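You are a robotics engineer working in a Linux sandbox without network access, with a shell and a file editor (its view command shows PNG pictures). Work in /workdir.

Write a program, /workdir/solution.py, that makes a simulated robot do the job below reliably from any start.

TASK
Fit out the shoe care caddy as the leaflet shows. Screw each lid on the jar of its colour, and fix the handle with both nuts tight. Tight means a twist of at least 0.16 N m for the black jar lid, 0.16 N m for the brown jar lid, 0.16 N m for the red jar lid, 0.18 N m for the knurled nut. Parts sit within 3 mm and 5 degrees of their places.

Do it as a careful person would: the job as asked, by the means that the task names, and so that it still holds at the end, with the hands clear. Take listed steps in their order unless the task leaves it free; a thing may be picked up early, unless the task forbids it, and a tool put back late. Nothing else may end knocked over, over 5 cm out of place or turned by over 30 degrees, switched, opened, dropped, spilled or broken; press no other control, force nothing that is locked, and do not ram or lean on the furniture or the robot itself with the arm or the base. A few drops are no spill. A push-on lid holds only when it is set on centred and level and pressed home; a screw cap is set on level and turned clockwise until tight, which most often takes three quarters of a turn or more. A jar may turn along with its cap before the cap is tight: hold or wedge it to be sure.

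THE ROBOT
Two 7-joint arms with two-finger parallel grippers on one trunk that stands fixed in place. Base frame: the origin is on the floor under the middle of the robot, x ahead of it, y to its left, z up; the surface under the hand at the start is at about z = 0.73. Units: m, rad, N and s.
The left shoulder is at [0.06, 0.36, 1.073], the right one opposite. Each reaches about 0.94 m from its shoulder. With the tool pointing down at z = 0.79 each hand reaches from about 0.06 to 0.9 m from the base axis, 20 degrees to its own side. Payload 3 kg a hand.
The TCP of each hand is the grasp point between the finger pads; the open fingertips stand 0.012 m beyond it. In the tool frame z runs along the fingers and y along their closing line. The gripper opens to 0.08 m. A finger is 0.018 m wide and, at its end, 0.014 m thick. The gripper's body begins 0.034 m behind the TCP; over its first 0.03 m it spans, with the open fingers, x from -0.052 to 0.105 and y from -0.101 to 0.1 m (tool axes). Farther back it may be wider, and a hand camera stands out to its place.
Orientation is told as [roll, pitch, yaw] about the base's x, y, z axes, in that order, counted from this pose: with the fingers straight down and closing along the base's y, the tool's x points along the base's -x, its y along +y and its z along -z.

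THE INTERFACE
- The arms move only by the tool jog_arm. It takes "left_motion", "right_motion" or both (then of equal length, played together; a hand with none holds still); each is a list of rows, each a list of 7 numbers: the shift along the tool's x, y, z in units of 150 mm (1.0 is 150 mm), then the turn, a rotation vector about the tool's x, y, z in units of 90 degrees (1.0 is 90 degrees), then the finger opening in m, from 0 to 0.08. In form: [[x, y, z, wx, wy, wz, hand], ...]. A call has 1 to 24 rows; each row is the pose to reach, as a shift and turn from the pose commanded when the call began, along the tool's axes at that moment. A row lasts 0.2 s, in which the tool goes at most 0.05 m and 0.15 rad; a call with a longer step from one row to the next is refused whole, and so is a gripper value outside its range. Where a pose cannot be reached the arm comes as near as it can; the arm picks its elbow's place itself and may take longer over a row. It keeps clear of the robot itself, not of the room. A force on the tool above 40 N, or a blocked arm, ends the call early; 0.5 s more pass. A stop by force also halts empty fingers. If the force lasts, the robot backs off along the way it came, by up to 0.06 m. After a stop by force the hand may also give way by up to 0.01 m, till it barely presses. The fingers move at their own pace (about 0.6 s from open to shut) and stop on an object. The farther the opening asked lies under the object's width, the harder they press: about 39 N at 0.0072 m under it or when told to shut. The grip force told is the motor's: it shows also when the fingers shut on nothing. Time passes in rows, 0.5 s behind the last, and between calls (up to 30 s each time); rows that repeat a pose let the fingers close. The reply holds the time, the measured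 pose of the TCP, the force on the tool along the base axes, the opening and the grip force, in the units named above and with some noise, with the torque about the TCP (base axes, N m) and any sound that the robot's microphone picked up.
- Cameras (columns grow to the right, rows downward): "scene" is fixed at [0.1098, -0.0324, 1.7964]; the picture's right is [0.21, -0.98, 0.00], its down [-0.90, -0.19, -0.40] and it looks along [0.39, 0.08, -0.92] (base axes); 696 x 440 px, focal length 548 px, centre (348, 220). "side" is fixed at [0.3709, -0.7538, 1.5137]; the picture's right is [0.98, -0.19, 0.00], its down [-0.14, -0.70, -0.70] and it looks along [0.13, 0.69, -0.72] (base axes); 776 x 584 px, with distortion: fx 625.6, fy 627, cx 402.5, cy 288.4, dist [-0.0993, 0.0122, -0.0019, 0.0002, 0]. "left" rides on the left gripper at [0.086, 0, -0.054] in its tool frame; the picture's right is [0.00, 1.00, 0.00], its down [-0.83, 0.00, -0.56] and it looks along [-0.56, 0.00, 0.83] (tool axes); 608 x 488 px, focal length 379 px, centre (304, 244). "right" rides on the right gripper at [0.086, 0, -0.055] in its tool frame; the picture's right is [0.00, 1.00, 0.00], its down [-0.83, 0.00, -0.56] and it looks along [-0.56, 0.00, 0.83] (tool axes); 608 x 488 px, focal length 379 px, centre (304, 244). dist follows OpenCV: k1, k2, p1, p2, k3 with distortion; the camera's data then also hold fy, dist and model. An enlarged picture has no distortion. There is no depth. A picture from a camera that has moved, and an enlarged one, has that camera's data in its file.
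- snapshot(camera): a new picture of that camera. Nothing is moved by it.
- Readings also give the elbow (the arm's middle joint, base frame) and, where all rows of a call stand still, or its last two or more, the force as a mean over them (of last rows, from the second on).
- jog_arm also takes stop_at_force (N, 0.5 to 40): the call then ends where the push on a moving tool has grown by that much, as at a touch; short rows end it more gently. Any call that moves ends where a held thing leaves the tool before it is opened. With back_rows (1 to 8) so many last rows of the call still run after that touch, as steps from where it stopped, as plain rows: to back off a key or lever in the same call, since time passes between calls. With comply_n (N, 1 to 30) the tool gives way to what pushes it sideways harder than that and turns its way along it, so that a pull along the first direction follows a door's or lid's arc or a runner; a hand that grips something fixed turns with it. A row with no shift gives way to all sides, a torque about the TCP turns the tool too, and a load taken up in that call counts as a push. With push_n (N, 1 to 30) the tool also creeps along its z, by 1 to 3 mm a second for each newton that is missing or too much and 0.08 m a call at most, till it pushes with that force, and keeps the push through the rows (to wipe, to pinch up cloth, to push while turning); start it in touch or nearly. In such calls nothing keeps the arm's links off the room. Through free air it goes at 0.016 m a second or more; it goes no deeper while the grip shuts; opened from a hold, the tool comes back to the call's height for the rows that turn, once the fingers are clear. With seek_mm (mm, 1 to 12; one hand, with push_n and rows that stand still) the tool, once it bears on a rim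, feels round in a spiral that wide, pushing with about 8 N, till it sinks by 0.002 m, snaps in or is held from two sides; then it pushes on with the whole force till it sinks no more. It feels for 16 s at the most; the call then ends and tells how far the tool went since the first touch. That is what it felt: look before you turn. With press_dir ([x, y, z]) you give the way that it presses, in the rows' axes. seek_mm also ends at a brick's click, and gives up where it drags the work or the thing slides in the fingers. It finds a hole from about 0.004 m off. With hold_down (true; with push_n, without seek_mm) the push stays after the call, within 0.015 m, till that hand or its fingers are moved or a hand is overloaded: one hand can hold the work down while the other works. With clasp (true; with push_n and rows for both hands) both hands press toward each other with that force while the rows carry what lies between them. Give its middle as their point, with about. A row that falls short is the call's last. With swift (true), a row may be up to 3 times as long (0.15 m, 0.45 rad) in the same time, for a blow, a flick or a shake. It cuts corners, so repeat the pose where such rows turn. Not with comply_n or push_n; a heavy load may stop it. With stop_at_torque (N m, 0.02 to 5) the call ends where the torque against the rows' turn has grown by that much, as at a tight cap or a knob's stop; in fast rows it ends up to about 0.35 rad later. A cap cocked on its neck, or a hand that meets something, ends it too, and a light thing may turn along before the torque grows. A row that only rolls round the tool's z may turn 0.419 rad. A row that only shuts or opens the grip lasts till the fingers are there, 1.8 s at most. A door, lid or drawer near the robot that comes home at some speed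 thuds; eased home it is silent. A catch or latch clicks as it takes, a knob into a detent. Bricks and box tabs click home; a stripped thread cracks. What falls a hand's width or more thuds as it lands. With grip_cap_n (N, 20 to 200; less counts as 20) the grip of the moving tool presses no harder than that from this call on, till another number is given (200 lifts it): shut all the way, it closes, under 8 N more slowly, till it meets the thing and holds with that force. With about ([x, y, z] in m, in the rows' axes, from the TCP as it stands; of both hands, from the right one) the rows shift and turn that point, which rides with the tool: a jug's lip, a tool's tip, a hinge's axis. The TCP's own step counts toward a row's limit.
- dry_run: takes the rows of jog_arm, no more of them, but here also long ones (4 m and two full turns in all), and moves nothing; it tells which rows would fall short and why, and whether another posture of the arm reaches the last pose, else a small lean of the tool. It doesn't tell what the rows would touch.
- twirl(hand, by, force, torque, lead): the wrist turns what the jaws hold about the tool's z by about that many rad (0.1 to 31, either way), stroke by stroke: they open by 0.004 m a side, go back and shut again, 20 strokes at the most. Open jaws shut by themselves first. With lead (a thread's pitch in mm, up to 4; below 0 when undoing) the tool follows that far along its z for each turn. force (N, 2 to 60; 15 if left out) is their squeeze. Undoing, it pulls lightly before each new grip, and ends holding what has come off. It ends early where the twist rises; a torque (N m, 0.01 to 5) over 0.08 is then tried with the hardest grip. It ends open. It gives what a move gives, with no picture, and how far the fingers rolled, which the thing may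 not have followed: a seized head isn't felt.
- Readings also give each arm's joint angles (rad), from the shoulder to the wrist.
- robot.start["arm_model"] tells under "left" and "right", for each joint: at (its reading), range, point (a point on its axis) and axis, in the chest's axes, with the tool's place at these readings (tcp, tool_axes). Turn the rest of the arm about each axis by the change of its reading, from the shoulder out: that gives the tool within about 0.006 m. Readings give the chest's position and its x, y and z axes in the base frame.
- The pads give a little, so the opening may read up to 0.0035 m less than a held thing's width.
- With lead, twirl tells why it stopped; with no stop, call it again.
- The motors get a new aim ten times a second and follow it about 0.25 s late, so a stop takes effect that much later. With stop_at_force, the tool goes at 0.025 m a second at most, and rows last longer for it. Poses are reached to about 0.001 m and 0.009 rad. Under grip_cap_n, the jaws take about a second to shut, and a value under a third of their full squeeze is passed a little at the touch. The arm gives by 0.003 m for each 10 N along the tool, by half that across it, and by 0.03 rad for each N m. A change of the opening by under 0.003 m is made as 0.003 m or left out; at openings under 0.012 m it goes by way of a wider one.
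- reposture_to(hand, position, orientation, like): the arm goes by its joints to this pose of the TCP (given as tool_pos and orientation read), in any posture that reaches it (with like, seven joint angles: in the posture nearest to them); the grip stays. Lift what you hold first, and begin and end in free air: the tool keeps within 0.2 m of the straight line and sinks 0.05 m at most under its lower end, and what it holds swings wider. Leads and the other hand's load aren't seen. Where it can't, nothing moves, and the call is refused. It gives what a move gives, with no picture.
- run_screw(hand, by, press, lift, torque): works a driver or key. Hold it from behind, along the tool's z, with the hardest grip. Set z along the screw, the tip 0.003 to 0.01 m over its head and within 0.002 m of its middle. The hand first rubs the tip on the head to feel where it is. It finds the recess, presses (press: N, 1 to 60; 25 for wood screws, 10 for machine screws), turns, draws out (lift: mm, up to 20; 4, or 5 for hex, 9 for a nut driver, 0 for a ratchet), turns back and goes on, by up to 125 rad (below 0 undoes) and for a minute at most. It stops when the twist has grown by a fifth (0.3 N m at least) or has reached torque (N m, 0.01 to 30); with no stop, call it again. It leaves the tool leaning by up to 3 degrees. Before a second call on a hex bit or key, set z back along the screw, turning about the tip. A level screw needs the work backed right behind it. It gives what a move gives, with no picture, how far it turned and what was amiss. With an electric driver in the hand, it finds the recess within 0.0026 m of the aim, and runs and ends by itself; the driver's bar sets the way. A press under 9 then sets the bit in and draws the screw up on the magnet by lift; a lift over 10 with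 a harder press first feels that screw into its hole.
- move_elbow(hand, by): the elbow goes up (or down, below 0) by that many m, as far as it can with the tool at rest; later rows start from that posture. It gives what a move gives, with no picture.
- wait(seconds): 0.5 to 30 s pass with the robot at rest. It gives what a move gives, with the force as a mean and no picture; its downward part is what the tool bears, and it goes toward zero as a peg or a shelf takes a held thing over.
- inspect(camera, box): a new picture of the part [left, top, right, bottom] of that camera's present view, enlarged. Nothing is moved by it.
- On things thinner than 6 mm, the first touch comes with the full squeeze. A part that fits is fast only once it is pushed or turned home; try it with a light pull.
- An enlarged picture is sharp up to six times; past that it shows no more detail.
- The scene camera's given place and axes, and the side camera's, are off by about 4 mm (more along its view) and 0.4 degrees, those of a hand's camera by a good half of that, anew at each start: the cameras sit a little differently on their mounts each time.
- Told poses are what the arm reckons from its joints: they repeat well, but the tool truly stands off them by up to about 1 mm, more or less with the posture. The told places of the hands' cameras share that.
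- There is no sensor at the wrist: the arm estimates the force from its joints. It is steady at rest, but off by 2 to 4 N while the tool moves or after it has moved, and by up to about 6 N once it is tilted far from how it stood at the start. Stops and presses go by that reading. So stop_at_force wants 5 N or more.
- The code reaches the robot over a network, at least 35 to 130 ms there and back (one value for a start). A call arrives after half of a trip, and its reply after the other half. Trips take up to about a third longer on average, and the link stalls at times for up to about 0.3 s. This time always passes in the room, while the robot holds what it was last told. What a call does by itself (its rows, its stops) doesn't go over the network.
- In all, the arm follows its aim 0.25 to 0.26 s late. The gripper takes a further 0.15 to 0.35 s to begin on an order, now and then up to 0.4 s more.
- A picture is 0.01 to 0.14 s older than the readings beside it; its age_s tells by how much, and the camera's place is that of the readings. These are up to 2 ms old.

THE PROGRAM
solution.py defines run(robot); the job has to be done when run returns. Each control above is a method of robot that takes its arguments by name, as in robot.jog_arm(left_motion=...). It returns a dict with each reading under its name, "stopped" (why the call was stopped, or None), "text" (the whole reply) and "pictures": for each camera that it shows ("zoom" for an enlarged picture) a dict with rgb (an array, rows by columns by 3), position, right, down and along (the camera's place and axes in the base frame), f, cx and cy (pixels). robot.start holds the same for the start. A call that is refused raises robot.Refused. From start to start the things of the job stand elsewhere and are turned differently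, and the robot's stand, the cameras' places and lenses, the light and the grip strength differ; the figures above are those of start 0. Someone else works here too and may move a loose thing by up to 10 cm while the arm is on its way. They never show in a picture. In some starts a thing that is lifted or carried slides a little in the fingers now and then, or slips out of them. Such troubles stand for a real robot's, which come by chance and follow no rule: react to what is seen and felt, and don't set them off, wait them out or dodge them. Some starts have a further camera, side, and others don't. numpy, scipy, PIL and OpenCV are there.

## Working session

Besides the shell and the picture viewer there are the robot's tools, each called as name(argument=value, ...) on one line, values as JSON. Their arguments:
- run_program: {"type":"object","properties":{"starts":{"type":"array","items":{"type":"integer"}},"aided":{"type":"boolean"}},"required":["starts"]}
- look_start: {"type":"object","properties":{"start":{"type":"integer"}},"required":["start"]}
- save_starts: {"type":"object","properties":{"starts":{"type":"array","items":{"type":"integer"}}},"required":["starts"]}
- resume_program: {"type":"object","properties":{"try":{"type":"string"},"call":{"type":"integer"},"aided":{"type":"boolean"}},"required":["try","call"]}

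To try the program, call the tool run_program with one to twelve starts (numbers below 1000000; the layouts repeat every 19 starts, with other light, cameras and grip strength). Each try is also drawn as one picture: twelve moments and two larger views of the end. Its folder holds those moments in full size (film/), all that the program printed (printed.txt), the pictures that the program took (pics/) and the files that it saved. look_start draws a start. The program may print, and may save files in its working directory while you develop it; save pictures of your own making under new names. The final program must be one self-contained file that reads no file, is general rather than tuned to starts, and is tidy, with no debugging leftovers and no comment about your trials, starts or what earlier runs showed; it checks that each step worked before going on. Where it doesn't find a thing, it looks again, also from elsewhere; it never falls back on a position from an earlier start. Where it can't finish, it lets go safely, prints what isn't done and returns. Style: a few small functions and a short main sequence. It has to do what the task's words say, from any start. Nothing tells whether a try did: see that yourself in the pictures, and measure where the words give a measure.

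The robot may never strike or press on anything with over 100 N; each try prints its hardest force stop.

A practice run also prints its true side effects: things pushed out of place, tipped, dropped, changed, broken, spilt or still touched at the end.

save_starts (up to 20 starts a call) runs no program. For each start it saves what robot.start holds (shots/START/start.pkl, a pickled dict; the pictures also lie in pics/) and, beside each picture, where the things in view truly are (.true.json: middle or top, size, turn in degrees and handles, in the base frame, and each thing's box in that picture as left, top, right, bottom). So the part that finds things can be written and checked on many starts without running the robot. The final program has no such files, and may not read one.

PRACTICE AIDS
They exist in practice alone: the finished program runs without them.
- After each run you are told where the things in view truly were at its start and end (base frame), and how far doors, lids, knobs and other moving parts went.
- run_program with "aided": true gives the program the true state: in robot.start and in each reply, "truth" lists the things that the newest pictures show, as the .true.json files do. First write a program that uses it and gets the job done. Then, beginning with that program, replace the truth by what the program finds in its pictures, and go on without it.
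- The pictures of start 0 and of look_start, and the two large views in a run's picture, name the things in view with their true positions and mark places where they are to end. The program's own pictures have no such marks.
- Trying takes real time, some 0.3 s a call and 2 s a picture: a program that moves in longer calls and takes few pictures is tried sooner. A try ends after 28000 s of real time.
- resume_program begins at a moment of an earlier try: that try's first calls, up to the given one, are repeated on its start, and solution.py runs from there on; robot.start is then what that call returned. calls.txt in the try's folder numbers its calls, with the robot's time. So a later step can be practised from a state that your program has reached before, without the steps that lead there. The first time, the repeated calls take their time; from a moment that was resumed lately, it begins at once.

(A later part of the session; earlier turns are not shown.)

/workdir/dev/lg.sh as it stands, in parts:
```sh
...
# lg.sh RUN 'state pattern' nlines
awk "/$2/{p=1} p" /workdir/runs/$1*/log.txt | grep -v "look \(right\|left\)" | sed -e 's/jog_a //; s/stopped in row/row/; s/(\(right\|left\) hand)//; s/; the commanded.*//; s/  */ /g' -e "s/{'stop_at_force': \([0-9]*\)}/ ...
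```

```bash
cd /workdir; grep -n "^##\|^STATE\|^==" runs/034_start78/log.txt | cut -c1-170 | sed -n 1,200p
```

```text
98:STATE 70 long divider
99:== long divider right insert cost=1.6 hold=0.00 w=0.005 take [-125.   -0.   44.    6.    6. 1571.] put [   4.    0.   50.   -0.    2. 1572.] 1s
138:## long divider: 0.5 mm and 0.1 degrees off its place
139:STATE 97 short divider
140:== short divider right insert cost=2.4 hold=0.28 w=0.005 take [-109. -206.   42.   -1.   24. 3140.] put [ -44.   69.   48.   -1.    1. 3140.] 1s
176:## short divider: 1.4 mm and 0.1 degrees off its place
177:STATE 121 short divider
178:== short divider right insert cost=1.6 hold=0.00 w=0.005 take [ -94. -248.   42.   -5.  -14. 3141.] put [ -30.   -0.   48.   -1.    0. 3135.] 0s
214:## short divider: 0.6 mm and 0.5 degrees off its place
215:STATE 145 short divider
216:== short divider right insert cost=2.4 hold=0.28 w=0.005 take [-108. -289.   42.    5.   17. 3129.] put [ -43.  -69.   48.   -3.    1. 3137.] 1s
252:## short divider: 1.0 mm and 0.5 degrees off its place
253:STATE 169 black jar
254:== black jar left insert cost=2.3 hold=0.00 w=0.049 take [ 138.  350.   47.  -61.  231. -451.] put [  -28.   103.    64.     1.    -1. -1574.] 1s
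275:## DROP black jar at [-28. 240.  88.]
302:## found [-65. 236.  28.] z[-0.9  0.4 -0. ] err 1
303:== black jar left stand cost=2.1 hold=1.00 w=0.055 take [ -54.  231.   30.  -90. -256. -382.] put False 20s
304:## stand left 0.055
334:## the black jar is not where it should be
359:## found [-130.   -1.   25.] z[-0.  0.  1.] err 1
360:== black jar left insert cost=2.1 hold=0.00 w=0.049 take [ -130.    -1.    53.     1.    -4. -1926.] put [  -28.   104.    64.    -2.    -2. -1574.] 3s
396:## black jar: 0.6 mm and 0.0 degrees off its place
397:STATE 268 brown jar
398:== brown jar left insert cost=1.6 hold=0.00 w=0.049 take [ -42.  366.   53.  -14.   -6. 1609.] put [-28.  35.  65.  -0.   1. 782.] 1s
416:## DROP brown jar at [ 98. 138.  94.]
441:## found [143. 139.  17.] z[ 1. -0.  0.] err 1
442:== brown jar left stand cost=4.2 hold=1.00 w=0.055 take [ 146.  139.   19.  787.   79. 2987.] put False 31s
443:## stand left 0.055
474:== brown jar right insert cost=1.5 hold=0.00 w=0.049 take [-123.    1.   53.    0.   -2. 2356.] put [ -28.   35.   65.    0.    2. 2354.] 2s
513:## brown jar: 0.8 mm and 0.0 degrees off its place
514:STATE 348 red jar
515:== red jar left insert cost=1.7 hold=0.00 w=0.049 take [ -139.   324.    53.    -3.    -3. -1682.] put [  -29.   -34.    65.    -1.    -0. -2362.] 1s
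536:## DROP red jar at [-123.  230.   84.]
561:## found [-114.  273.   28.] z[ 0.  1. -0.] err 1
562:== red jar left stand cost=2.7 hold=1.00 w=0.055 take [ -115.   261.    30.  -550.  -270. -1516.] put False 28s
563:## stand left 0.055
593:== red jar left insert cost=1.7 hold=0.00 w=0.049 take [-128.  330.   53.    7.   -2. -759.] put [  -28.   -34.    65.    -2.    -1. -1574.] 1s
629:## red jar: 0.8 mm and 0.0 degrees off its place
630:STATE 427 black lid
631:== black lid left insert cost=6.9 hold=0.00 w=0.055 take [ 114.  233.   17.  -57.  397. -288.] put [  -28.   103.    70.     2.    -0. -1403.] 1s
649:## DROP black lid at [ 91. 145.  83.]
674:## found [-28. 104.  47.] z[-0.1  0.1  1. ] err 126
675:== black lid None lay cost=inf 14s
676:## lay None None
677:## no hand can take the black lid as it lies
751:## found [-28. 102.  48.] z[-0.  -0.1  1. ] err 127
752:== black lid None lay cost=inf 13s
753:## lay None None
754:## no hand can take the black lid as it lies
828:## found [-28. 103.  48.] z[ 0.  -0.1  1. ] err 126
829:== black lid None lay cost=inf 13s
830:## lay None None
831:## no hand can take the black lid as it lies
905:## found [-28. 102.  48.] z[-0.1 -0.1  1. ] err 127
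906:== black lid None lay cost=inf 14s
907:## lay None None
908:## SKIP black lid no route
911:STATE 650 brown lid
912:== brown lid left insert cost=1.7 hold=0.00 w=0.055 take [  39.  215.   20.  -26.    2. 1649.] put [ -28.   34.   70.    0.    2. 1078.] 2s
930:## DROP brown lid at [130. 189. 106.]
955:## found [114. 200.   5.] z[-0.3 -0.  -0.9] err 1
956:== brown lid left pass cost=6.3 hold=1.25 w=0.055 take [ 114.  200.   11. -141.   62. -455.] put False 34s
957:## pass left 0.055
967:## the fingers met something on their way to the brown lid
992:## found [114. 199.   5.] z[-0.3  0.  -0.9] err 1
993:== brown lid left pass cost=6.3 hold=1.43 w=0.055 take [115. 200.  15.  -1.  73.  -4.] put False 31s
994:## pass left 0.055
1135:## brown lid: 1.0 mm and 0.0 degrees off its place
1136:STATE 791 red lid
1137:== red lid left insert cost=1.6 hold=0.00 w=0.055 take [ -108.   195.    19.     2.    -4. -1643.] put [  -28.   -34.    69.    -1.    -0. -1924.] 2s
1158:## DROP red lid at [-120.  183.   83.]
1185:## found [-120.  183.    7.] z[-0.  0.  1.] err 180
1186:== red lid left insert cost=1.7 hold=0.00 w=0.055 take [ -121.   183.    20.   -19.   -30. -1071.] put [  -28.   -34.    70.    -3.    -0. -1398.] 2s
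1285:## red lid: 1.0 mm and 0.0 degrees off its place
1286:STATE 881 sponge
1287:== sponge left insert cost=2.5 hold=0.40 w=0.056 take [ 159.  -99.   41.  -46. -255. -463.] put [  -28.  -103.    66.  -158.  -158. -1567.] 1s
1306:## DROP sponge at [  46. -108.  171.]
1383:## found [ 41. -89.  53.] z[-0.6  0.   0.8] err 0
1384:== sponge right stand cost=2.7 hold=1.85 w=0.056 take [ 53. -89.  58.   1. -77.  -2.] put False 13s
1385:## stand right 0.056
1415:== sponge right insert cost=2.5 hold=0.00 w=0.056 take [-126.   -0.   49.   -0.   -0. 1552.] put [ -28. -103.   65.    0.    0. 1566.] 2s
1451:## nudge [-0.7  3.9  0.5] [ 0.2 -0.3  0.2]
1470:## sponge: 1.3 mm and 0.3 degrees off its place
1471:STATE 1019 brush
1472:== brush right insert cost=2.9 hold=0.24 w=0.048 take [  63. -350.   46.   -0.   -0. 2221.] put [  36.  -65.   65.    0.    0. 1564.] 2s
1490:## DROP brush at [ 105. -117.   96.]
1515:## found [ 107. -117.   46.] z[-0.   0.4  0.9] err 1
1516:== brush right insert cost=3.7 hold=0.64 w=0.048 take [ 107. -118.   74. -492.  434. 1640.] put [  36.  -65.   66. -156.  158. 1559.] 2s
1552:## brush: 0.8 mm and 0.1 degrees off its place
1553:STATE 1075 dauber block
1554:== dauber block right insert cost=2.6 hold=0.24 w=0.048 take [  63. -204.   48.   -2.   -0.  168.] put [  37.   73.   65.   -2.   -0. 1565.] 1s
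1572:## DROP dauber block at [119.  -7.  80.]
1599:## found [145. -23.  17.] z[-0.2  0.1 -1. ] err 2
1600:== dauber block left pass cost=7.8 hold=1.95 w=0.048 take [  135.   -54.    28.  -167.   248. -1949.] put False 55s
1601:## pass left 0.048
1664:## dauber block: 0.2 mm and 0.4 degrees off its place
1665:STATE 1153 black dauber
1666:== black dauber left insert cost=1.8 hold=0.00 w=0.022 take [-180. -225.   84.    9.  -12. 2267.] put [  37.  118.  102.    0.   -2. 2878.] 1s
1687:## DROP black dauber at [-28. -59. 122.]
1716:## found [-120.    8.    9.] z[ 0.7 -0.7  0.1] err 1
1717:== black dauber right pass cost=6.0 hold=1.25 w=0.012 take [-117.    3.   17. -169. -116. 2331.] put False 30s
1718:## pass right 0.012
1807:## the black dauber does not go in
1826:== black dauber left insert cost=1.5 hold=0.00 w=0.022 take [-128.    0.   87.   -0.    1. -533.] put [  34.  116.  103.    3.    4. -254.] 1s
1887:## the black dauber does not go in
1906:== black dauber left insert cost=1.8 hold=0.00 w=0.022 take [ -129.     2.    85.    -0.    -0. -1846.] put [   33.   116.   104.    -2.     3. -1573.] 1s
1967:## the black dauber does not go in
1988:== black dauber right insert cost=1.8 hold=0.00 w=0.022 take [-129.    2.   85.    1.    1. 2849.] put [  34.  117.  104.    6.    2. 2878.] 1s
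2052:## the black dauber does not go in
2320:## SKIP black dauber the black dauber is not to be seen
2323:STATE 1649 brown dauber
2324:== brown dauber left insert cost=1.9 hold=0.00 w=0.022 take [-179. -280.   84.   13.   -7. 1897.] put [  34.   83.  103.    4.   -2. 2612.] 2s
2345:## DROP brown dauber at [  6. -26. 119.]
2429:## found [-170.   35.   20.] z[ 0.9 -0.3 -0.2] err 2
2430:== brown dauber right pass cost=5.6 hold=1.25 w=0.012 take [-192.   41.   32.   50.  -88. -299.] put False 37s
2431:## pass right 0.012
2521:## the brown dauber does not go in
2542:== brown dauber left insert cost=1.6 hold=0.00 w=0.022 take [-126.   54.   85.    1.    0. -728.] put [ 33.  87. 103.   1.   3.  -2.] 1s
2592:## the brown dauber sits badly in the fingers
2634:## found [-123.   -3.   10.] z[ 0.4 -0.9  0.1] err 1
2635:== brown dauber left lay cost=3.1 hold=1.43 w=0.022 take [ -114.   -33.    23.   330.     3. -1145.] put False 22s
2636:## lay left 0.022
2666:== brown dauber right pass cost=6.4 hold=1.25 w=0.012 take [-126.  145.   19. -211. -195. 1500.] put False 36s
2667:## pass right 0.012
2757:## the brown dauber does not go in
2778:== brown dauber left insert cost=1.5 hold=0.00 w=0.022 take [ -126.    56.    86.     0.    -1. -1565.] put [   33.    83.   104.    -6.     5. -1314.] 2s
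2839:## the brown dauber does not go in
2858:== brown dauber left insert cost=1.5 hold=0.00 w=0.022 take [ -125.    56.    86.    -1.    -0. -2081.] put [   33.    83.   103.   -10.     4. -1835.] 1s
2919:## the brown dauber does not go in
2938:== brown dauber left insert cost=1.6 hold=0.00 w=0.022 take [-125.   56.   86.   -1.   -1. 3118.] put [  34.   83.  104.   13.    6. 3139.] 1s
2999:## the brown dauber does not go in
3020:## SKIP brown dauber the brown dauber could not be fitted
3023:STATE 2137 red dauber
3024:== red dauber left insert cost=2.1 hold=0.00 w=0.022 take [ -179.  -336.    84.    -2.    14. -1743.] put [   35.    52.   103.    -6.     2. -1055.] 6s
3042:## DROP red dauber at [ -72. -304.  105.]
3069:## found [ -59. -350.    9.] z[ 0.3 -1.   0.1] err 1
3070:== red dauber right pass cost=5.9 hold=1.25 w=0.012 take [  -56.  -356.    17.  -175.    20. -1314.] put False 35s
3071:## pass right 0.012
3158:## the red dauber does not go in
3179:== red dauber left insert cost=1.5 hold=0.00 w=0.022 take [ -124.   -53.    88.    -1.    -0. -1846.] put [   33.    51.   104.    -3.     0. -1592.] 1s
3240:## the red dauber does not go in
3259:== red dauber left insert cost=1.5 hold=0.00 w=0.022 take [ -125.   -54.    85.    -1.    -0. -1331.] put [   33.    50.   103.    -4.    -0. -1052.] 2s
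3320:## the red dauber does not go in
3341:== red dauber left insert cost=1.5 hold=0.00 w=0.022 take [-125.  -54.   85.   -1.   -0. -542.] put [  33.   50.  103.   -6.    4. -266.] 1s
3402:## the red dauber does not go in
3423:== red dauber right insert cost=1.5 hold=0.00 w=0.022 take [-126.  -53.   84.   -1.    0. 3096.] put [  34.   50.  103.    5.   12. 3137.] 1s
3487:## the red dauber does not go in
3508:## SKIP red dauber the red dauber could not be fitted
3552:STATE 2491 black lid
3624:## found [151. 142.  -5.] z[ 0.1 -0.  -1. ] err 1
3625:== black lid left pass cost=14.1 hold=1.43 w=0.055 take [ 153.  142.    4.  272.  -30. 2974.] put False 58s
3626:## pass left 0.055
3684:## the hand has no room to turn the black lid
3711:## found [-28. 104.  60.] z[-0.  0.  1.] err 2
3712:== black lid left insert cost=6.5 hold=0.00 w=0.055 take [  -28.   104.    72.    -0.    -9. -1573.] put [  -27.   104.    70.    -2.     0. -1408.] 1s
3728:## the hand has no room to turn the black lid
3753:## found [-28. 104.  60.] z[0. 0. 1.] err 2
3754:== black lid left insert cost=6.5 hold=0.00 w=0.055 take [  -28.   104.    72.    -3.    -2. -1536.] put [  -27.   104.    70.    -2.     1. -1407.] 1s
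3770:## the hand has no room to turn the black lid
3795:## found [-28. 104.  60.] z[-0.  0.  1.] err 2
3796:== black lid left insert cost=6.6 hold=0.00 w=0.055 take [  -28.   104.    72.     2.    -3. -1625.] put [  -27.   104.    70.    -2.     1. -1407.] 1s
3812:## the hand has no room to turn the black lid
3837:## found [-28. 104.  60.] z[ 0. -0.  1.] err 2
3838:== black lid left insert cost=6.5 hold=0.00 w=0.055 take [  -28.   104.    73.     0.     6. -1585.] put [  -27.   104.    70.    -2.     1. -1407.] 1s
3854:## the hand has no room to turn the black lid
3859:## SKIP black lid the black lid could not be fitted
3864:STATE 2728 dauber block
3865:## nudge [ 3.9  3.  -0.5] [ 0.1 -0.1  0.2]
3884:## nudge [ 1.1  0.9 -0.9] [-0.2  0.  -0.9]
3903:## dauber block: 1.3 mm and 1.1 degrees off its place
3904:STATE 2758 black dauber
4151:## SKIP black dauber the black dauber is not to be seen
4154:STATE 2972 brown dauber
4155:== brown dauber left insert cost=1.6 hold=0.00 w=0.022 take [-125.   56.   88.    1.    1. 2326.] put [  37.   84.  103.   -0.   -2. 2630.] 1s
4219:## the brown dauber does not go in
4261:## found [-152.  -10.   10.] z[ 0.2 -1.   0.1] err 1
4262:== brown dauber None lay cost=inf 17s
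4263:## lay None None
4264:## no hand can get at the brown dauber
4290:## found [-152.  -10.   10.] z[ 0.2 -1.   0.1] err 1
4291:== brown dauber None lay cost=inf 17s
4292:## lay None None
4293:## no hand can get at the brown dauber
4319:## found [-152.  -10.   10.] z[ 0.2 -1.   0.1] err 1
4320:== brown dauber None lay cost=inf 17s
4321:## lay None None
4322:## no hand can get at the brown dauber
4348:## found [-152.  -10.   10.] z[ 0.2 -1.   0.1] err 1
4349:== brown dauber None lay cost=inf 16s
4350:## lay None None
4351:## SKIP brown dauber no route
4354:STATE 3097 red dauber
4565:## SKIP red dauber the red dauber is not to be seen
4568:STATE 3281 handle
4569:== handle right stand cost=2.3 hold=1.49 w=0.026 take [-183.   60.   14.    2.    2. 1571.] put False 5s
4570:## stand right 0.026
4600:== handle right stand cost=2.3 hold=1.49 w=0.026 take [-188.   60.   14.   -1.    1. 1574.] put False 6s
4601:## stand right 0.026
4631:== handle left stand cost=2.3 hold=1.49 w=0.026 take [ -188.    61.    13.     0.     0. -1568.] put False 5s
4632:## stand left 0.026
```

```bash
cd /workdir; sed -n '1600,1665p;1770,1890p' runs/034_start78/log.txt | grep -v "look \(right\|left\)" | sed -e 's/jog_a //; s/stopped in row/row/; s/(\(right\|left\) hand)//; s/; the commanded.*//; s/  */ /g' -e "s/{'stop_at_force': \([0-9]*\)}/sf\1/; s/the force on the tool changed.*/TOUCH/" | cut -c1-190
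```

```text
== dauber block left pass cost=7.8 hold=1.95 w=0.048 take [ 135. -54. 28. -167. 248. -1949.] put False 55s
## pass left 0.048
 #1110 l t=2360 [592.6 48.3 970. ] [ 0. 0.1 -2.4] F [0 0 1] op=55.9 
 #1111 repos l t=2362 [681.2 -23.8 969.6] [-0.26 0. -1.96] F [1 0 0] op=55.9 
 #1112 l t=2364 [681.6 -23.4 885.8] [-0.26 0. -1.96] F [1 1 0] op=55.9 
 #1114 l t=2365 [668.4 -18.7 827.1] [-0.25 0. -1.95] F [ 0 -1 0] op=55.9 
 fit BLOCK n=2 r=6 share=0.95 [ 0.3 0. 0. -1.1 0.7 -0.6]
 fit BLOCK n=2 r=6 share=0.95 [ 0.4 0. 0. -0.4 6.5 -0.3]
 #1116 l t=2369 [653.7 -12.3 768.9] [-0.25 -0.01 -1.96] F [1 0 0] op=55.9 sf8 
 #1117 l t=2370 [653.7 -12.4 768.9] [-0.25 -0.01 -1.96] F [ 1 -1 0] op=47.9 
 fit BLOCK n=1 r=2 share=0.95 [ 0.1 -0.1 0.2 1.3 -1.3 1.5]
 fit BLOCK n=1 r=6 share=0.95 [ 0.1 0. 0.2 8. -1.6 1.8]
 arch z [ 63. 63. 75. 74. 73. 102. 206.]
 #1119 l t=2389 [448.6 30.1 911.7] [-1.41 -0.57 -0.29] F [-1 -2 -4] op=47.9 
 #1120 l t=2392 [ 436.8 52.1 1007. ] [-1.57 -0.52 -0. ] F [-2 -3 -4] op=47.9 
 #1122 l t=2393 [ 436. 51.7 1007.9] [-1.57 -0.53 0. ] F [-1 -1 -3] op=47.9 
 fit BLOCK n=1 r=2 share=0.95 [-0. 0. 0. 0.4 -0.8 0.2]
 fit BLOCK n=1 r=6 share=0.95 [-0. 0. 0. 2. -1. 0.2]
 #1124 r t=2394 [ 328.9 -659.2 1120.7] [0. 0. 0.] F [ 0 -1 -1] op=62.0 
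 #1125 repos r t=2398 [ 418.4 -105. 997.9] [-1.57 0.52 3.14] F [ 1 -1 0] op=62.0 
 #1126 r t=2400 [ 418.8 -104.8 998.4] [-1.57 0.52 3.14] F [ 1 -1 2] op=62.0 
 #1128 r t=2401 [417.5 -45.2 998.2] [-1.57 0.52 -3.13] F [ 1 -1 0] op=62.0 
 fit BLOCK n=2 r=6 share=0.78 [ 0.4 -0.4 -0.6 0.8 -0.2 -0.5]
 fit BLOCK n=2 r=6 share=0.78 [ 0.4 -0.3 -0.8 -0.3 -1.1 -0.9]
 #1130 r t=2405 [418.5 13.8 997.4] [-1.57 0.53 3.14] F [ 1 -4 1] op=62.0 sf8 
 #1131 r t=2406 [418.4 13.8 997.7] [-1.57 0.53 3.14] F [ 0 -3 3] op=47.5 
 fit BLOCK n=1 r=2 share=0.78 [ 0.5 0.1 -0.1 0.2 1.2 -0.6]
 fit BLOCK n=1 r=6 share=0.78 [ 0.5 0.1 -0.1 0.4 1.3 -0.7]
 #1133 l t=2409 [ 436.2 51.7 1007.9] [-1.57 -0.53 0. ] F [-2 -3 -3] op=54.9 
 #1134 l t=2410 [ 435.1 171.7 1007.9] [-1.57 -0.53 0.01] F [-1 -2 -3] op=54.9 
 #1135 l t=2412 [ 435.2 171.7 1007.9] [-1.57 -0.53 0.01] F [-1 -2 -3] op=79.9 
 #1136 repos l t=2415 [ 420. 340.3 1250.1] [0. 0. 0.] F [ 1 -1 0] op=79.9 
 #1137 l t=2416 [ 419.3 340. 1249.3] [ 0. 0. -0.01] F [ 1 -1 0] op=79.9 
 arch z [205. 78. 75. 70. 76. 74. 72.]
 #1138 r t=2421 [418.2 50.6 891.1] [ 0.35 0.95 -0.48] F [ 1 -3 0] op=47.5 
 #1139 r t=2427 [538.8 100.3 863.8] [ 0.11 -0.01 1.33] F [ 2 -1 0] op=47.5 
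 #1140 r t=2429 [554.7 115.5 860.7] [-0. 0.01 1.57] F [0 0 0] op=47.5 
 #1142 r t=2430 [555.6 114.3 852.9] [ 0. -0. 1.58] F [-1 -2 -2] op=47.5 
 fit BLOCK n=1 r=2 share=0.78 [-0. 0. 0. -0.1 0.1 -0.5]
 fit BLOCK n=1 r=6 share=0.78 [-0. 0. 0. -0.4 0.2 -0.6]
 fit CADDY n=2 r=2 share=0.85 [-0.2 0.1 -0.7 -1.8 -0.9 -2.1]
 #1144 r t=2431 [555. 115. 852.4] [ 0. -0. 1.58] F [ 1 -1 1] op=47.5 
 #1145 r t=2432 [554.2 114.7 845.3] [-0. 0.01 1.57] F [ 1 -1 -1] op=47.5 
 #1146 r t=2434 [555. 114.7 844.9] [0. 0. 1.57] F [-1 -1 0] op=47.5 
 #1147 r t=2435 [554.9 114.7 845. ] [-0. 0. 1.57] F [-2 -2 -1] op=47.5 
 #1148 r t=2437 [554.7 114.3 806.3] [-0. 0. 1.58] F [-1 -1 -2] op=47.5 sf10 
 #1149 r t=2438 [555.3 114.5 807.1] [-0. 0. 1.58] F [-1 1 0] op=54.5 
 #1150 r t=2440 [554.1 115.3 856.7] [-0. 0. 1.58] F [ 0 -2 0] op=54.5 
 #1152 r t=2442 [555.5 114.9 926.9] [-0. 0. 1.58] F [2 0 0] op=54.5 
 fit CADDY n=2 r=2 share=0.85 [ 0. -0.1 0.3 -0.1 -0.7 0.2]
 fit BLOCK n=2 r=6 share=0.77 [ 0.1 0.2 0.2 1.5 -0.1 0.5]
 fit BLOCK n=2 r=6 share=0.77 [ 0.2 0.3 0.2 3.8 -2.4 0.4]
## dauber block: 0.2 mm and 0.4 degrees off its place
STATE 1153 black dauber
 #1226 l t=2606 [554.7 159.2 888.6] [-0.01 -0. 2.62] F [ 0 -1 0] op=22.3 
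 #1227 l t=2608 [555.8 159.4 882.2] [-0.01 -0. 2.62] F [0 0 0] op=22.3 
 #1228 l t=2609 [556. 158.4 881. ] [-0.01 -0. 2.62] F [-1 0 1] op=22.3 
 #1229 l t=2610 [554.7 159.4 881. ] [-0.01 -0. 2.62] F [0 1 0] op=22.3 
 #1230 l t=2611 [555.2 158.9 878. ] [-0.01 -0. 2.62] F [1 0 0] op=22.3 sf10 row 3 : TOUCH
 #1231 l t=2628 [558.5 160. 876.7] [-0.01 -0.01 2.6 ] F [-2 3 10] op=22.3 {'push_n': 10, 'seek_mm': 3} 
 #1232 l t=2629 [557.3 159.4 877. ] [-0.01 -0.01 2.62] F [1 1 0] op=22.3 
 #1233 l t=2630 [557.2 159.5 888.9] [-0.01 -0.01 2.61] F [0 0 0] op=22.3 
 fit DAUBER n=1 r=2 share=0.75 [-0.2 -0.2 -0.5 1.6 1.8 -0. ]
 fit DAUBER n=1 r=6 share=0.82 [ -0.6 -0.3 -4.1 3.6 -45.7 0.2]
 fit CADDY n=1 r=2 share=0.83 [ 0.1 0.3 0. -0.3 0.4 -0. ]
 fit BLOCK n=1 r=4 share=0.71 [ 0.1 0.4 0.2 -0. 0.4 -3. ]
 #1235 l t=2631 [556.1 158.9 888.8] [-0. -0. 2.62] F [-1 0 0] op=22.3 
 #1236 l t=2632 [555.8 159.7 881.8] [-0. -0. 2.62] F [1 0 0] op=22.3 
 #1237 l t=2634 [555.7 159.7 880.8] [-0. -0. 2.62] F [1 0 2] op=22.3 
 #1238 l t=2634 [556. 159.2 881. ] [-0.01 -0.02 2.62] F [ 0 -1 0] op=22.3 
 #1239 l t=2636 [556.2 159. 877. ] [-0.01 -0.02 2.62] F [0 0 1] op=22.3 sf10 row 3 : TOUCH
 #1240 l t=2653 [559.5 159.8 875.3] [-0.01 -0.01 2.61] F [0 3 8] op=22.3 {'push_n': 10, 'seek_mm': 4.5} 
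 #1241 l t=2654 [559.3 160. 875.4] [-0. -0.01 2.62] F [1 1 3] op=22.3 
 #1242 l t=2655 [558.6 159.6 888.7] [-0. -0.01 2.61] F [0 0 1] op=22.3 
 fit DAUBER n=1 r=2 share=0.77 [-1.4 -0.2 -0.4 2.7 -1.6 -0. ]
 fit DAUBER n=1 r=6 share=0.90 [ -4.7 -0.4 -4.8 5.9 -92. 0.5]
 fit CADDY n=1 r=2 share=0.80 [-0.2 -0.3 -0.2 -0.6 -0.2 0.1]
 fit BLOCK n=1 r=4 share=0.70 [-2.8 -2.6 0.1 -0. -0.9 11.9]
 #1244 l t=2656 [554.2 156. 888.5] [-0. -0.01 2.62] F [0 0 0] op=22.3 
 #1245 l t=2658 [553.1 155.8 881.6] [-0. 0. 2.63] F [0 0 1] op=22.3 
 #1246 l t=2659 [553.9 156.3 880.4] [ 0. -0. 2.63] F [0 0 1] op=22.3 
 #1247 l t=2660 [554.1 156.5 880.4] [-0. -0. 2.62] F [0 0 0] op=22.3 
 #1248 l t=2661 [554.4 156.4 875.3] [-0. -0. 2.62] F [0 0 1] op=22.3 sf10 row 3 : TOUCH
 #1249 l t=2678 [557.6 152.5 872.6] [-0.01 0. 2.62] F [3 2 6] op=22.0 {'push_n': 10, 'seek_mm': 6} 
 #1250 l t=2679 [557.6 152.6 872.6] [-0.01 0. 2.63] F [2 1 4] op=22.0 
 #1251 l t=2680 [556.4 151.8 886.9] [-0. -0. 2.63] F [1 0 0] op=22.0 
 fit DAUBER n=1 r=2 share=0.50 [-1.3 -0.1 -0.3 -0.6 -0.9 -0. ]
 fit DAUBER n=1 r=6 share=0.70 [ -6.6 -1.1 -1. 15.3 -53.9 0.7]
## the black dauber does not go in
 #1253 r t=2682 [ 329.8 -660. 1119.6] [0. 0. 0.] F [ 1 0 -1] op=79.7 
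 #1254 l t=2684 [556.4 151.8 886.9] [-0. -0. 2.63] F [1 0 0] op=22.0 
 arch z [64. 71. 72. 72. 72. 58. 58.]
 #1255 l t=2690 [402.7 41.8 880.8] [0.02 0.05 2.37] F [1 0 0] op=22.0 
 #1256 l t=2691 [395.9 39.1 880.8] [0.02 0.05 2.36] F [0 0 0] op=22.0 
 #1258 l t=2692 [395.6 38.4 865.5] [0.01 0.06 2.36] F [0 0 0] op=22.0 
 fit DAUBER n=1 r=2 share=0.64 [-0.1 0.1 0. -0.3 -0.8 -0. ]
 fit DAUBER n=1 r=6 share=0.91 [ -6.5 0.5 -5.9 -6.6 -143.4 -1.5]
 #1260 l t=2695 [392.2 40.2 821.5] [0.01 0.18 2.36] F [0 0 1] op=22.0 sf10 row 11 : TOUCH
 #1261 l t=2697 [392.2 40.3 821.4] [0.02 0.18 2.36] F [0 0 0] op=29.0 
 #1262 l t=2699 [386.2 47.3 870.4] [0.02 0.18 2.36] F [-1 1 1] op=29.0 
 #1264 l t=2700 [378.1 57.7 940.1] [0.02 0.18 2.36] F [ 0 0 -1] op=29.0 
 fit DAUBER n=2 r=6 share=0.86 [-2.3 1.3 -0. -0.1 0.7 -7.9]
 fit DAUBER n=2 r=6 share=0.92 [-2.9 1.8 -2.3 3.1 5.7 9.7]
== black dauber left insert cost=1.5 hold=0.00 w=0.022 take [-128. 0. 87. -0. 1. -533.] put [ 34. 116. 103. 3. 4. -254.] 1s
 #1266 l t=2704 [378.2 57.5 970.1] [0.02 0.18 2.36] F [0 0 1] op=36.0 
 #1267 repos l t=2709 [390.2 42.1 970.2] [-0.01 0. -0.54] F [ 0 0 -1] op=36.0 
 #1268 l t=2710 [390.1 43.5 948.7] [ 0. 0. -0.53] F [0 0 1] op=36.0 
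 #1270 l t=2712 [390.4 42. 888.3] [ 0. -0. -0.54] F [0 0 1] op=36.0 
 fit DAUBER n=2 r=6 share=0.83 [ -1.4 0.9 -0. -0.3 -0.4 -12. ]
 fit DAUBER n=2 r=6 share=0.80 [ -1.5 0.9 0.8 15.2 26.2 -11.3]
 #1272 l t=2715 [388.3 42.4 828.3] [ 0. -0. -0.54] F [0 1 0] op=36.0 sf8 
 #1273 l t=2717 [388.2 42.4 828.4] [ 0. -0. -0.54] F [0 1 0] op=21.8 
 fit DAUBER n=1 r=2 share=0.76 [ 1.3 -0.1 0.6 -0.2 -2.8 0. ]
 fit DAUBER n=1 r=6 share=0.83 [ 0.1 -0.1 0.2 -0.8 -22.5 -0.1]
 arch z [58. 58. 72. 72. 72. 71. 65.]
 #1275 l t=2723 [535.2 136.1 897.6] [ 0. 0. -0.29] F [ 0 0 -1] op=21.8 
 #1276 l t=2724 [553.7 155.3 891.2] [ 0. 0. -0.25] F [1 1 0] op=21.8 
 #1278 l t=2726 [553.3 156.9 891. ] [ 0. 0. -0.25] F [0 0 0] op=21.8 
 fit DAUBER n=1 r=2 share=0.85 [-0.4 -0.2 0.2 -0.1 -2.5 -0. ]
 fit DAUBER n=1 r=6 share=0.90 [ -1.4 -0.2 -0.2 -1.2 -19.7 -0.6]
 fit CADDY n=2 r=2 share=0.76 [-0.1 -0.4 0.8 0.5 -1.2 -0.9]
 fit BLOCK n=2 r=4 share=0.65 [-0.4 2.1 0.1 -1.6 0.1 17.3]
 #1280 l t=2727 [551.2 159.3 890.6] [-0.01 0. -0.22] F [-1 0 0] op=21.8 
 #1281 l t=2728 [552.7 158.9 884.5] [ 0. 0.01 -0.22] F [0 0 0] op=21.8 
 #1282 l t=2729 [551.9 158.5 883.4] [ 0. 0.01 -0.23] F [0 0 0] op=21.8 
 #1283 l t=2730 [551.2 159.1 883.8] [ 0. 0. -0.23] F [-1 0 -1] op=21.8 
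 #1284 l t=2732 [552.3 159.3 880. ] [ 0. 0. -0.23] F [0 0 2] op=21.8 sf10 row 3 : TOUCH
 #1285 l t=2749 [552.4 156.2 878.7] [ 0. -0.01 -0.25] F [3 1 8] op=21.7 {'push_n': 10, 'seek_mm': 3} 
 #1286 l t=2750 [551.8 156. 878.6] [-0. -0. -0.23] F [1 0 4] op=21.7 
 #1287 l t=2751 [551.5 156. 890.7] [-0. 0. -0.23] F [0 0 0] op=21.7 
 fit DAUBER n=1 r=2 share=0.72 [-1.7 0.1 -0.3 -1.1 -1.5 -0. ]
 fit DAUBER n=1 r=6 share=0.81 [ 3.2 0.9 -1.7 -11.1 35.4 -0.1]
 fit CADDY n=1 r=2 share=0.76 [-0.1 0.5 0.1 -0.2 -0.1 -1. ]
 fit BLOCK n=1 r=4 share=0.64 [ 0. -1.3 0. -0.7 0.2 3.5]
 #1289 l t=2752 [550.2 157.7 891.7] [ 0. 0.01 -0.22] F [0 0 0] op=21.7 
 #1290 l t=2753 [549.9 158.7 884. ] [ 0. 0.01 -0.22] F [1 0 1] op=21.7 
 #1291 l t=2754 [551.2 158.1 883.3] [-0.01 0.01 -0.22] F [1 0 1] op=21.7 
 #1292 l t=2755 [550.1 157.9 883.7] [ 0. 0. -0.23] F [0 1 0] op=21.7 
 #1293 l t=2757 [550.7 157.6 878.4] [ 0. 0.01 -0.23] F [1 2 1] op=21.7 sf10 row 4 : TOUCH
 #1294 l t=2774 [545. 156.2 876.5] [-0. -0. -0.23] F [ 2 -4 10] op=21.7 {'push_n': 10, 'seek_mm': 4.5} 
 #1295 l t=2775 [544.7 156.3 876.6] [ 0. 0. -0.23] F [ 2 -1 4] op=21.7 
 #1296 l t=2776 [544.9 156.3 890.2] [ 0. 0.01 -0.23] F [1 0 0] op=21.7 
 fit DAUBER n=1 r=2 share=0.56 [-0.1 0.3 -0. -0.6 0.7 -0. ]
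 fit DAUBER n=1 r=6 share=0.72 [ 2.4 0.3 0.3 -1.3 60.7 0.2]
 fit CADDY n=1 r=2 share=0.75 [ 0. -0.3 0.2 -0.2 -0.2 0.1]
 fit BLOCK n=1 r=4 share=0.67 [ -1.2 -0.7 -0. -0.8 0.8 -29.1]
 #1298 l t=2777 [546.9 158.2 891.9] [-0. -0.05 -0.26] F [ 0 -1 -1] op=21.7 
 #1299 l t=2778 [547.7 158.7 882.9] [-0. -0.05 -0.26] F [0 0 1] op=21.7 
 #1300 l t=2780 [548.1 157.7 883.8] [-0. -0.05 -0.26] F [0 0 1] op=21.7 
 #1301 l t=2781 [547.1 157.3 884.9] [-0. -0.04 -0.26] F [1 0 0] op=21.7 
 #1302 l t=2782 [547.6 157. 876.9] [-0. -0.04 -0.26] F [0 0 1] op=21.7 sf10 row 4 : TOUCH
 #1303 l t=2799 [544.7 152.4 874.5] [ 0. -0.06 -0.26] F [4 2 9] op=21.7 {'push_n': 10, 'seek_mm': 6} 
 #1304 l t=2800 [543.6 152.7 874.4] [-0. -0.05 -0.26] F [1 0 3] op=21.7 
 #1305 l t=2801 [542.9 153. 890.8] [-0. -0.05 -0.26] F [-1 1 0] op=21.7 
 fit DAUBER n=1 r=2 share=0.50 [ 0.6 0.5 -0.1 0.5 1.4 -0.1]
 fit DAUBER n=1 r=6 share=0.81 [ 11.7 1. -4. -11.8 130.2 2.6]
## the black dauber does not go in
 #1307 r t=2803 [ 329.8 -660. 1119.6] [0. 0. 0.] F [0 1 0] op=79.7 
 #1308 l t=2804 [543. 153. 890.8] [-0. -0.05 -0.26] F [-1 1 0] op=21.7 
 arch z [72. 72. 73. 73. 73. 58. 58.]
```

```bash
cd /workdir; cat dev/pics.py; python3 dev/pics.py 034_start78 3 1 1113 1115 1127 1129 1151 1153
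```

```text
import sys,glob,re,numpy as np,cv2
from PIL import Image
# usage: pics.py RUN cols scale call...  (pictures of the given snapshot calls, by log numbering)
run=glob.glob(f'/workdir/runs/{sys.argv[1]}*')[0]; cols=int(sys.argv[2]); sc=float(sys.argv[3])
looks=[int(m.group(1)) for l in open(run+'/log.txt') for m in [re.match(r' #(\d+) look',l)] if m]
files=sorted(glob.glob(run+'/pics/*.png'),key=lambda f:int(f.split('/')[-1].split('_')[0]))[-len(looks):]
ims=[]
for c in sys.argv[4:]:
    f=files[looks.index(int(c))]; im=np.array(Image.open(f).convert('RGB')); im=(255*(im/255.)**0.7).astype(np.uint8)
    im=cv2.resize(im,None,fx=sc,fy=sc,interpolation=cv2.INTER_AREA if sc<1 else cv2.INTER_CUBIC); cv2.putText(im,c,(5,20),0,0.6,(255,255,0),2); ims.append(im)
h,w=ims[0].shape[:2]; W=np.zeros((h*((len(ims)+cols-1)//cols),w*cols,3),np.uint8)
for k,i in enumerate(ims): W[h*(k//cols):h*(k//cols)+h,w*(k%cols):w*(k%cols)+w]=i
Image.fromarray(W).save('/tmp/p.png')
```

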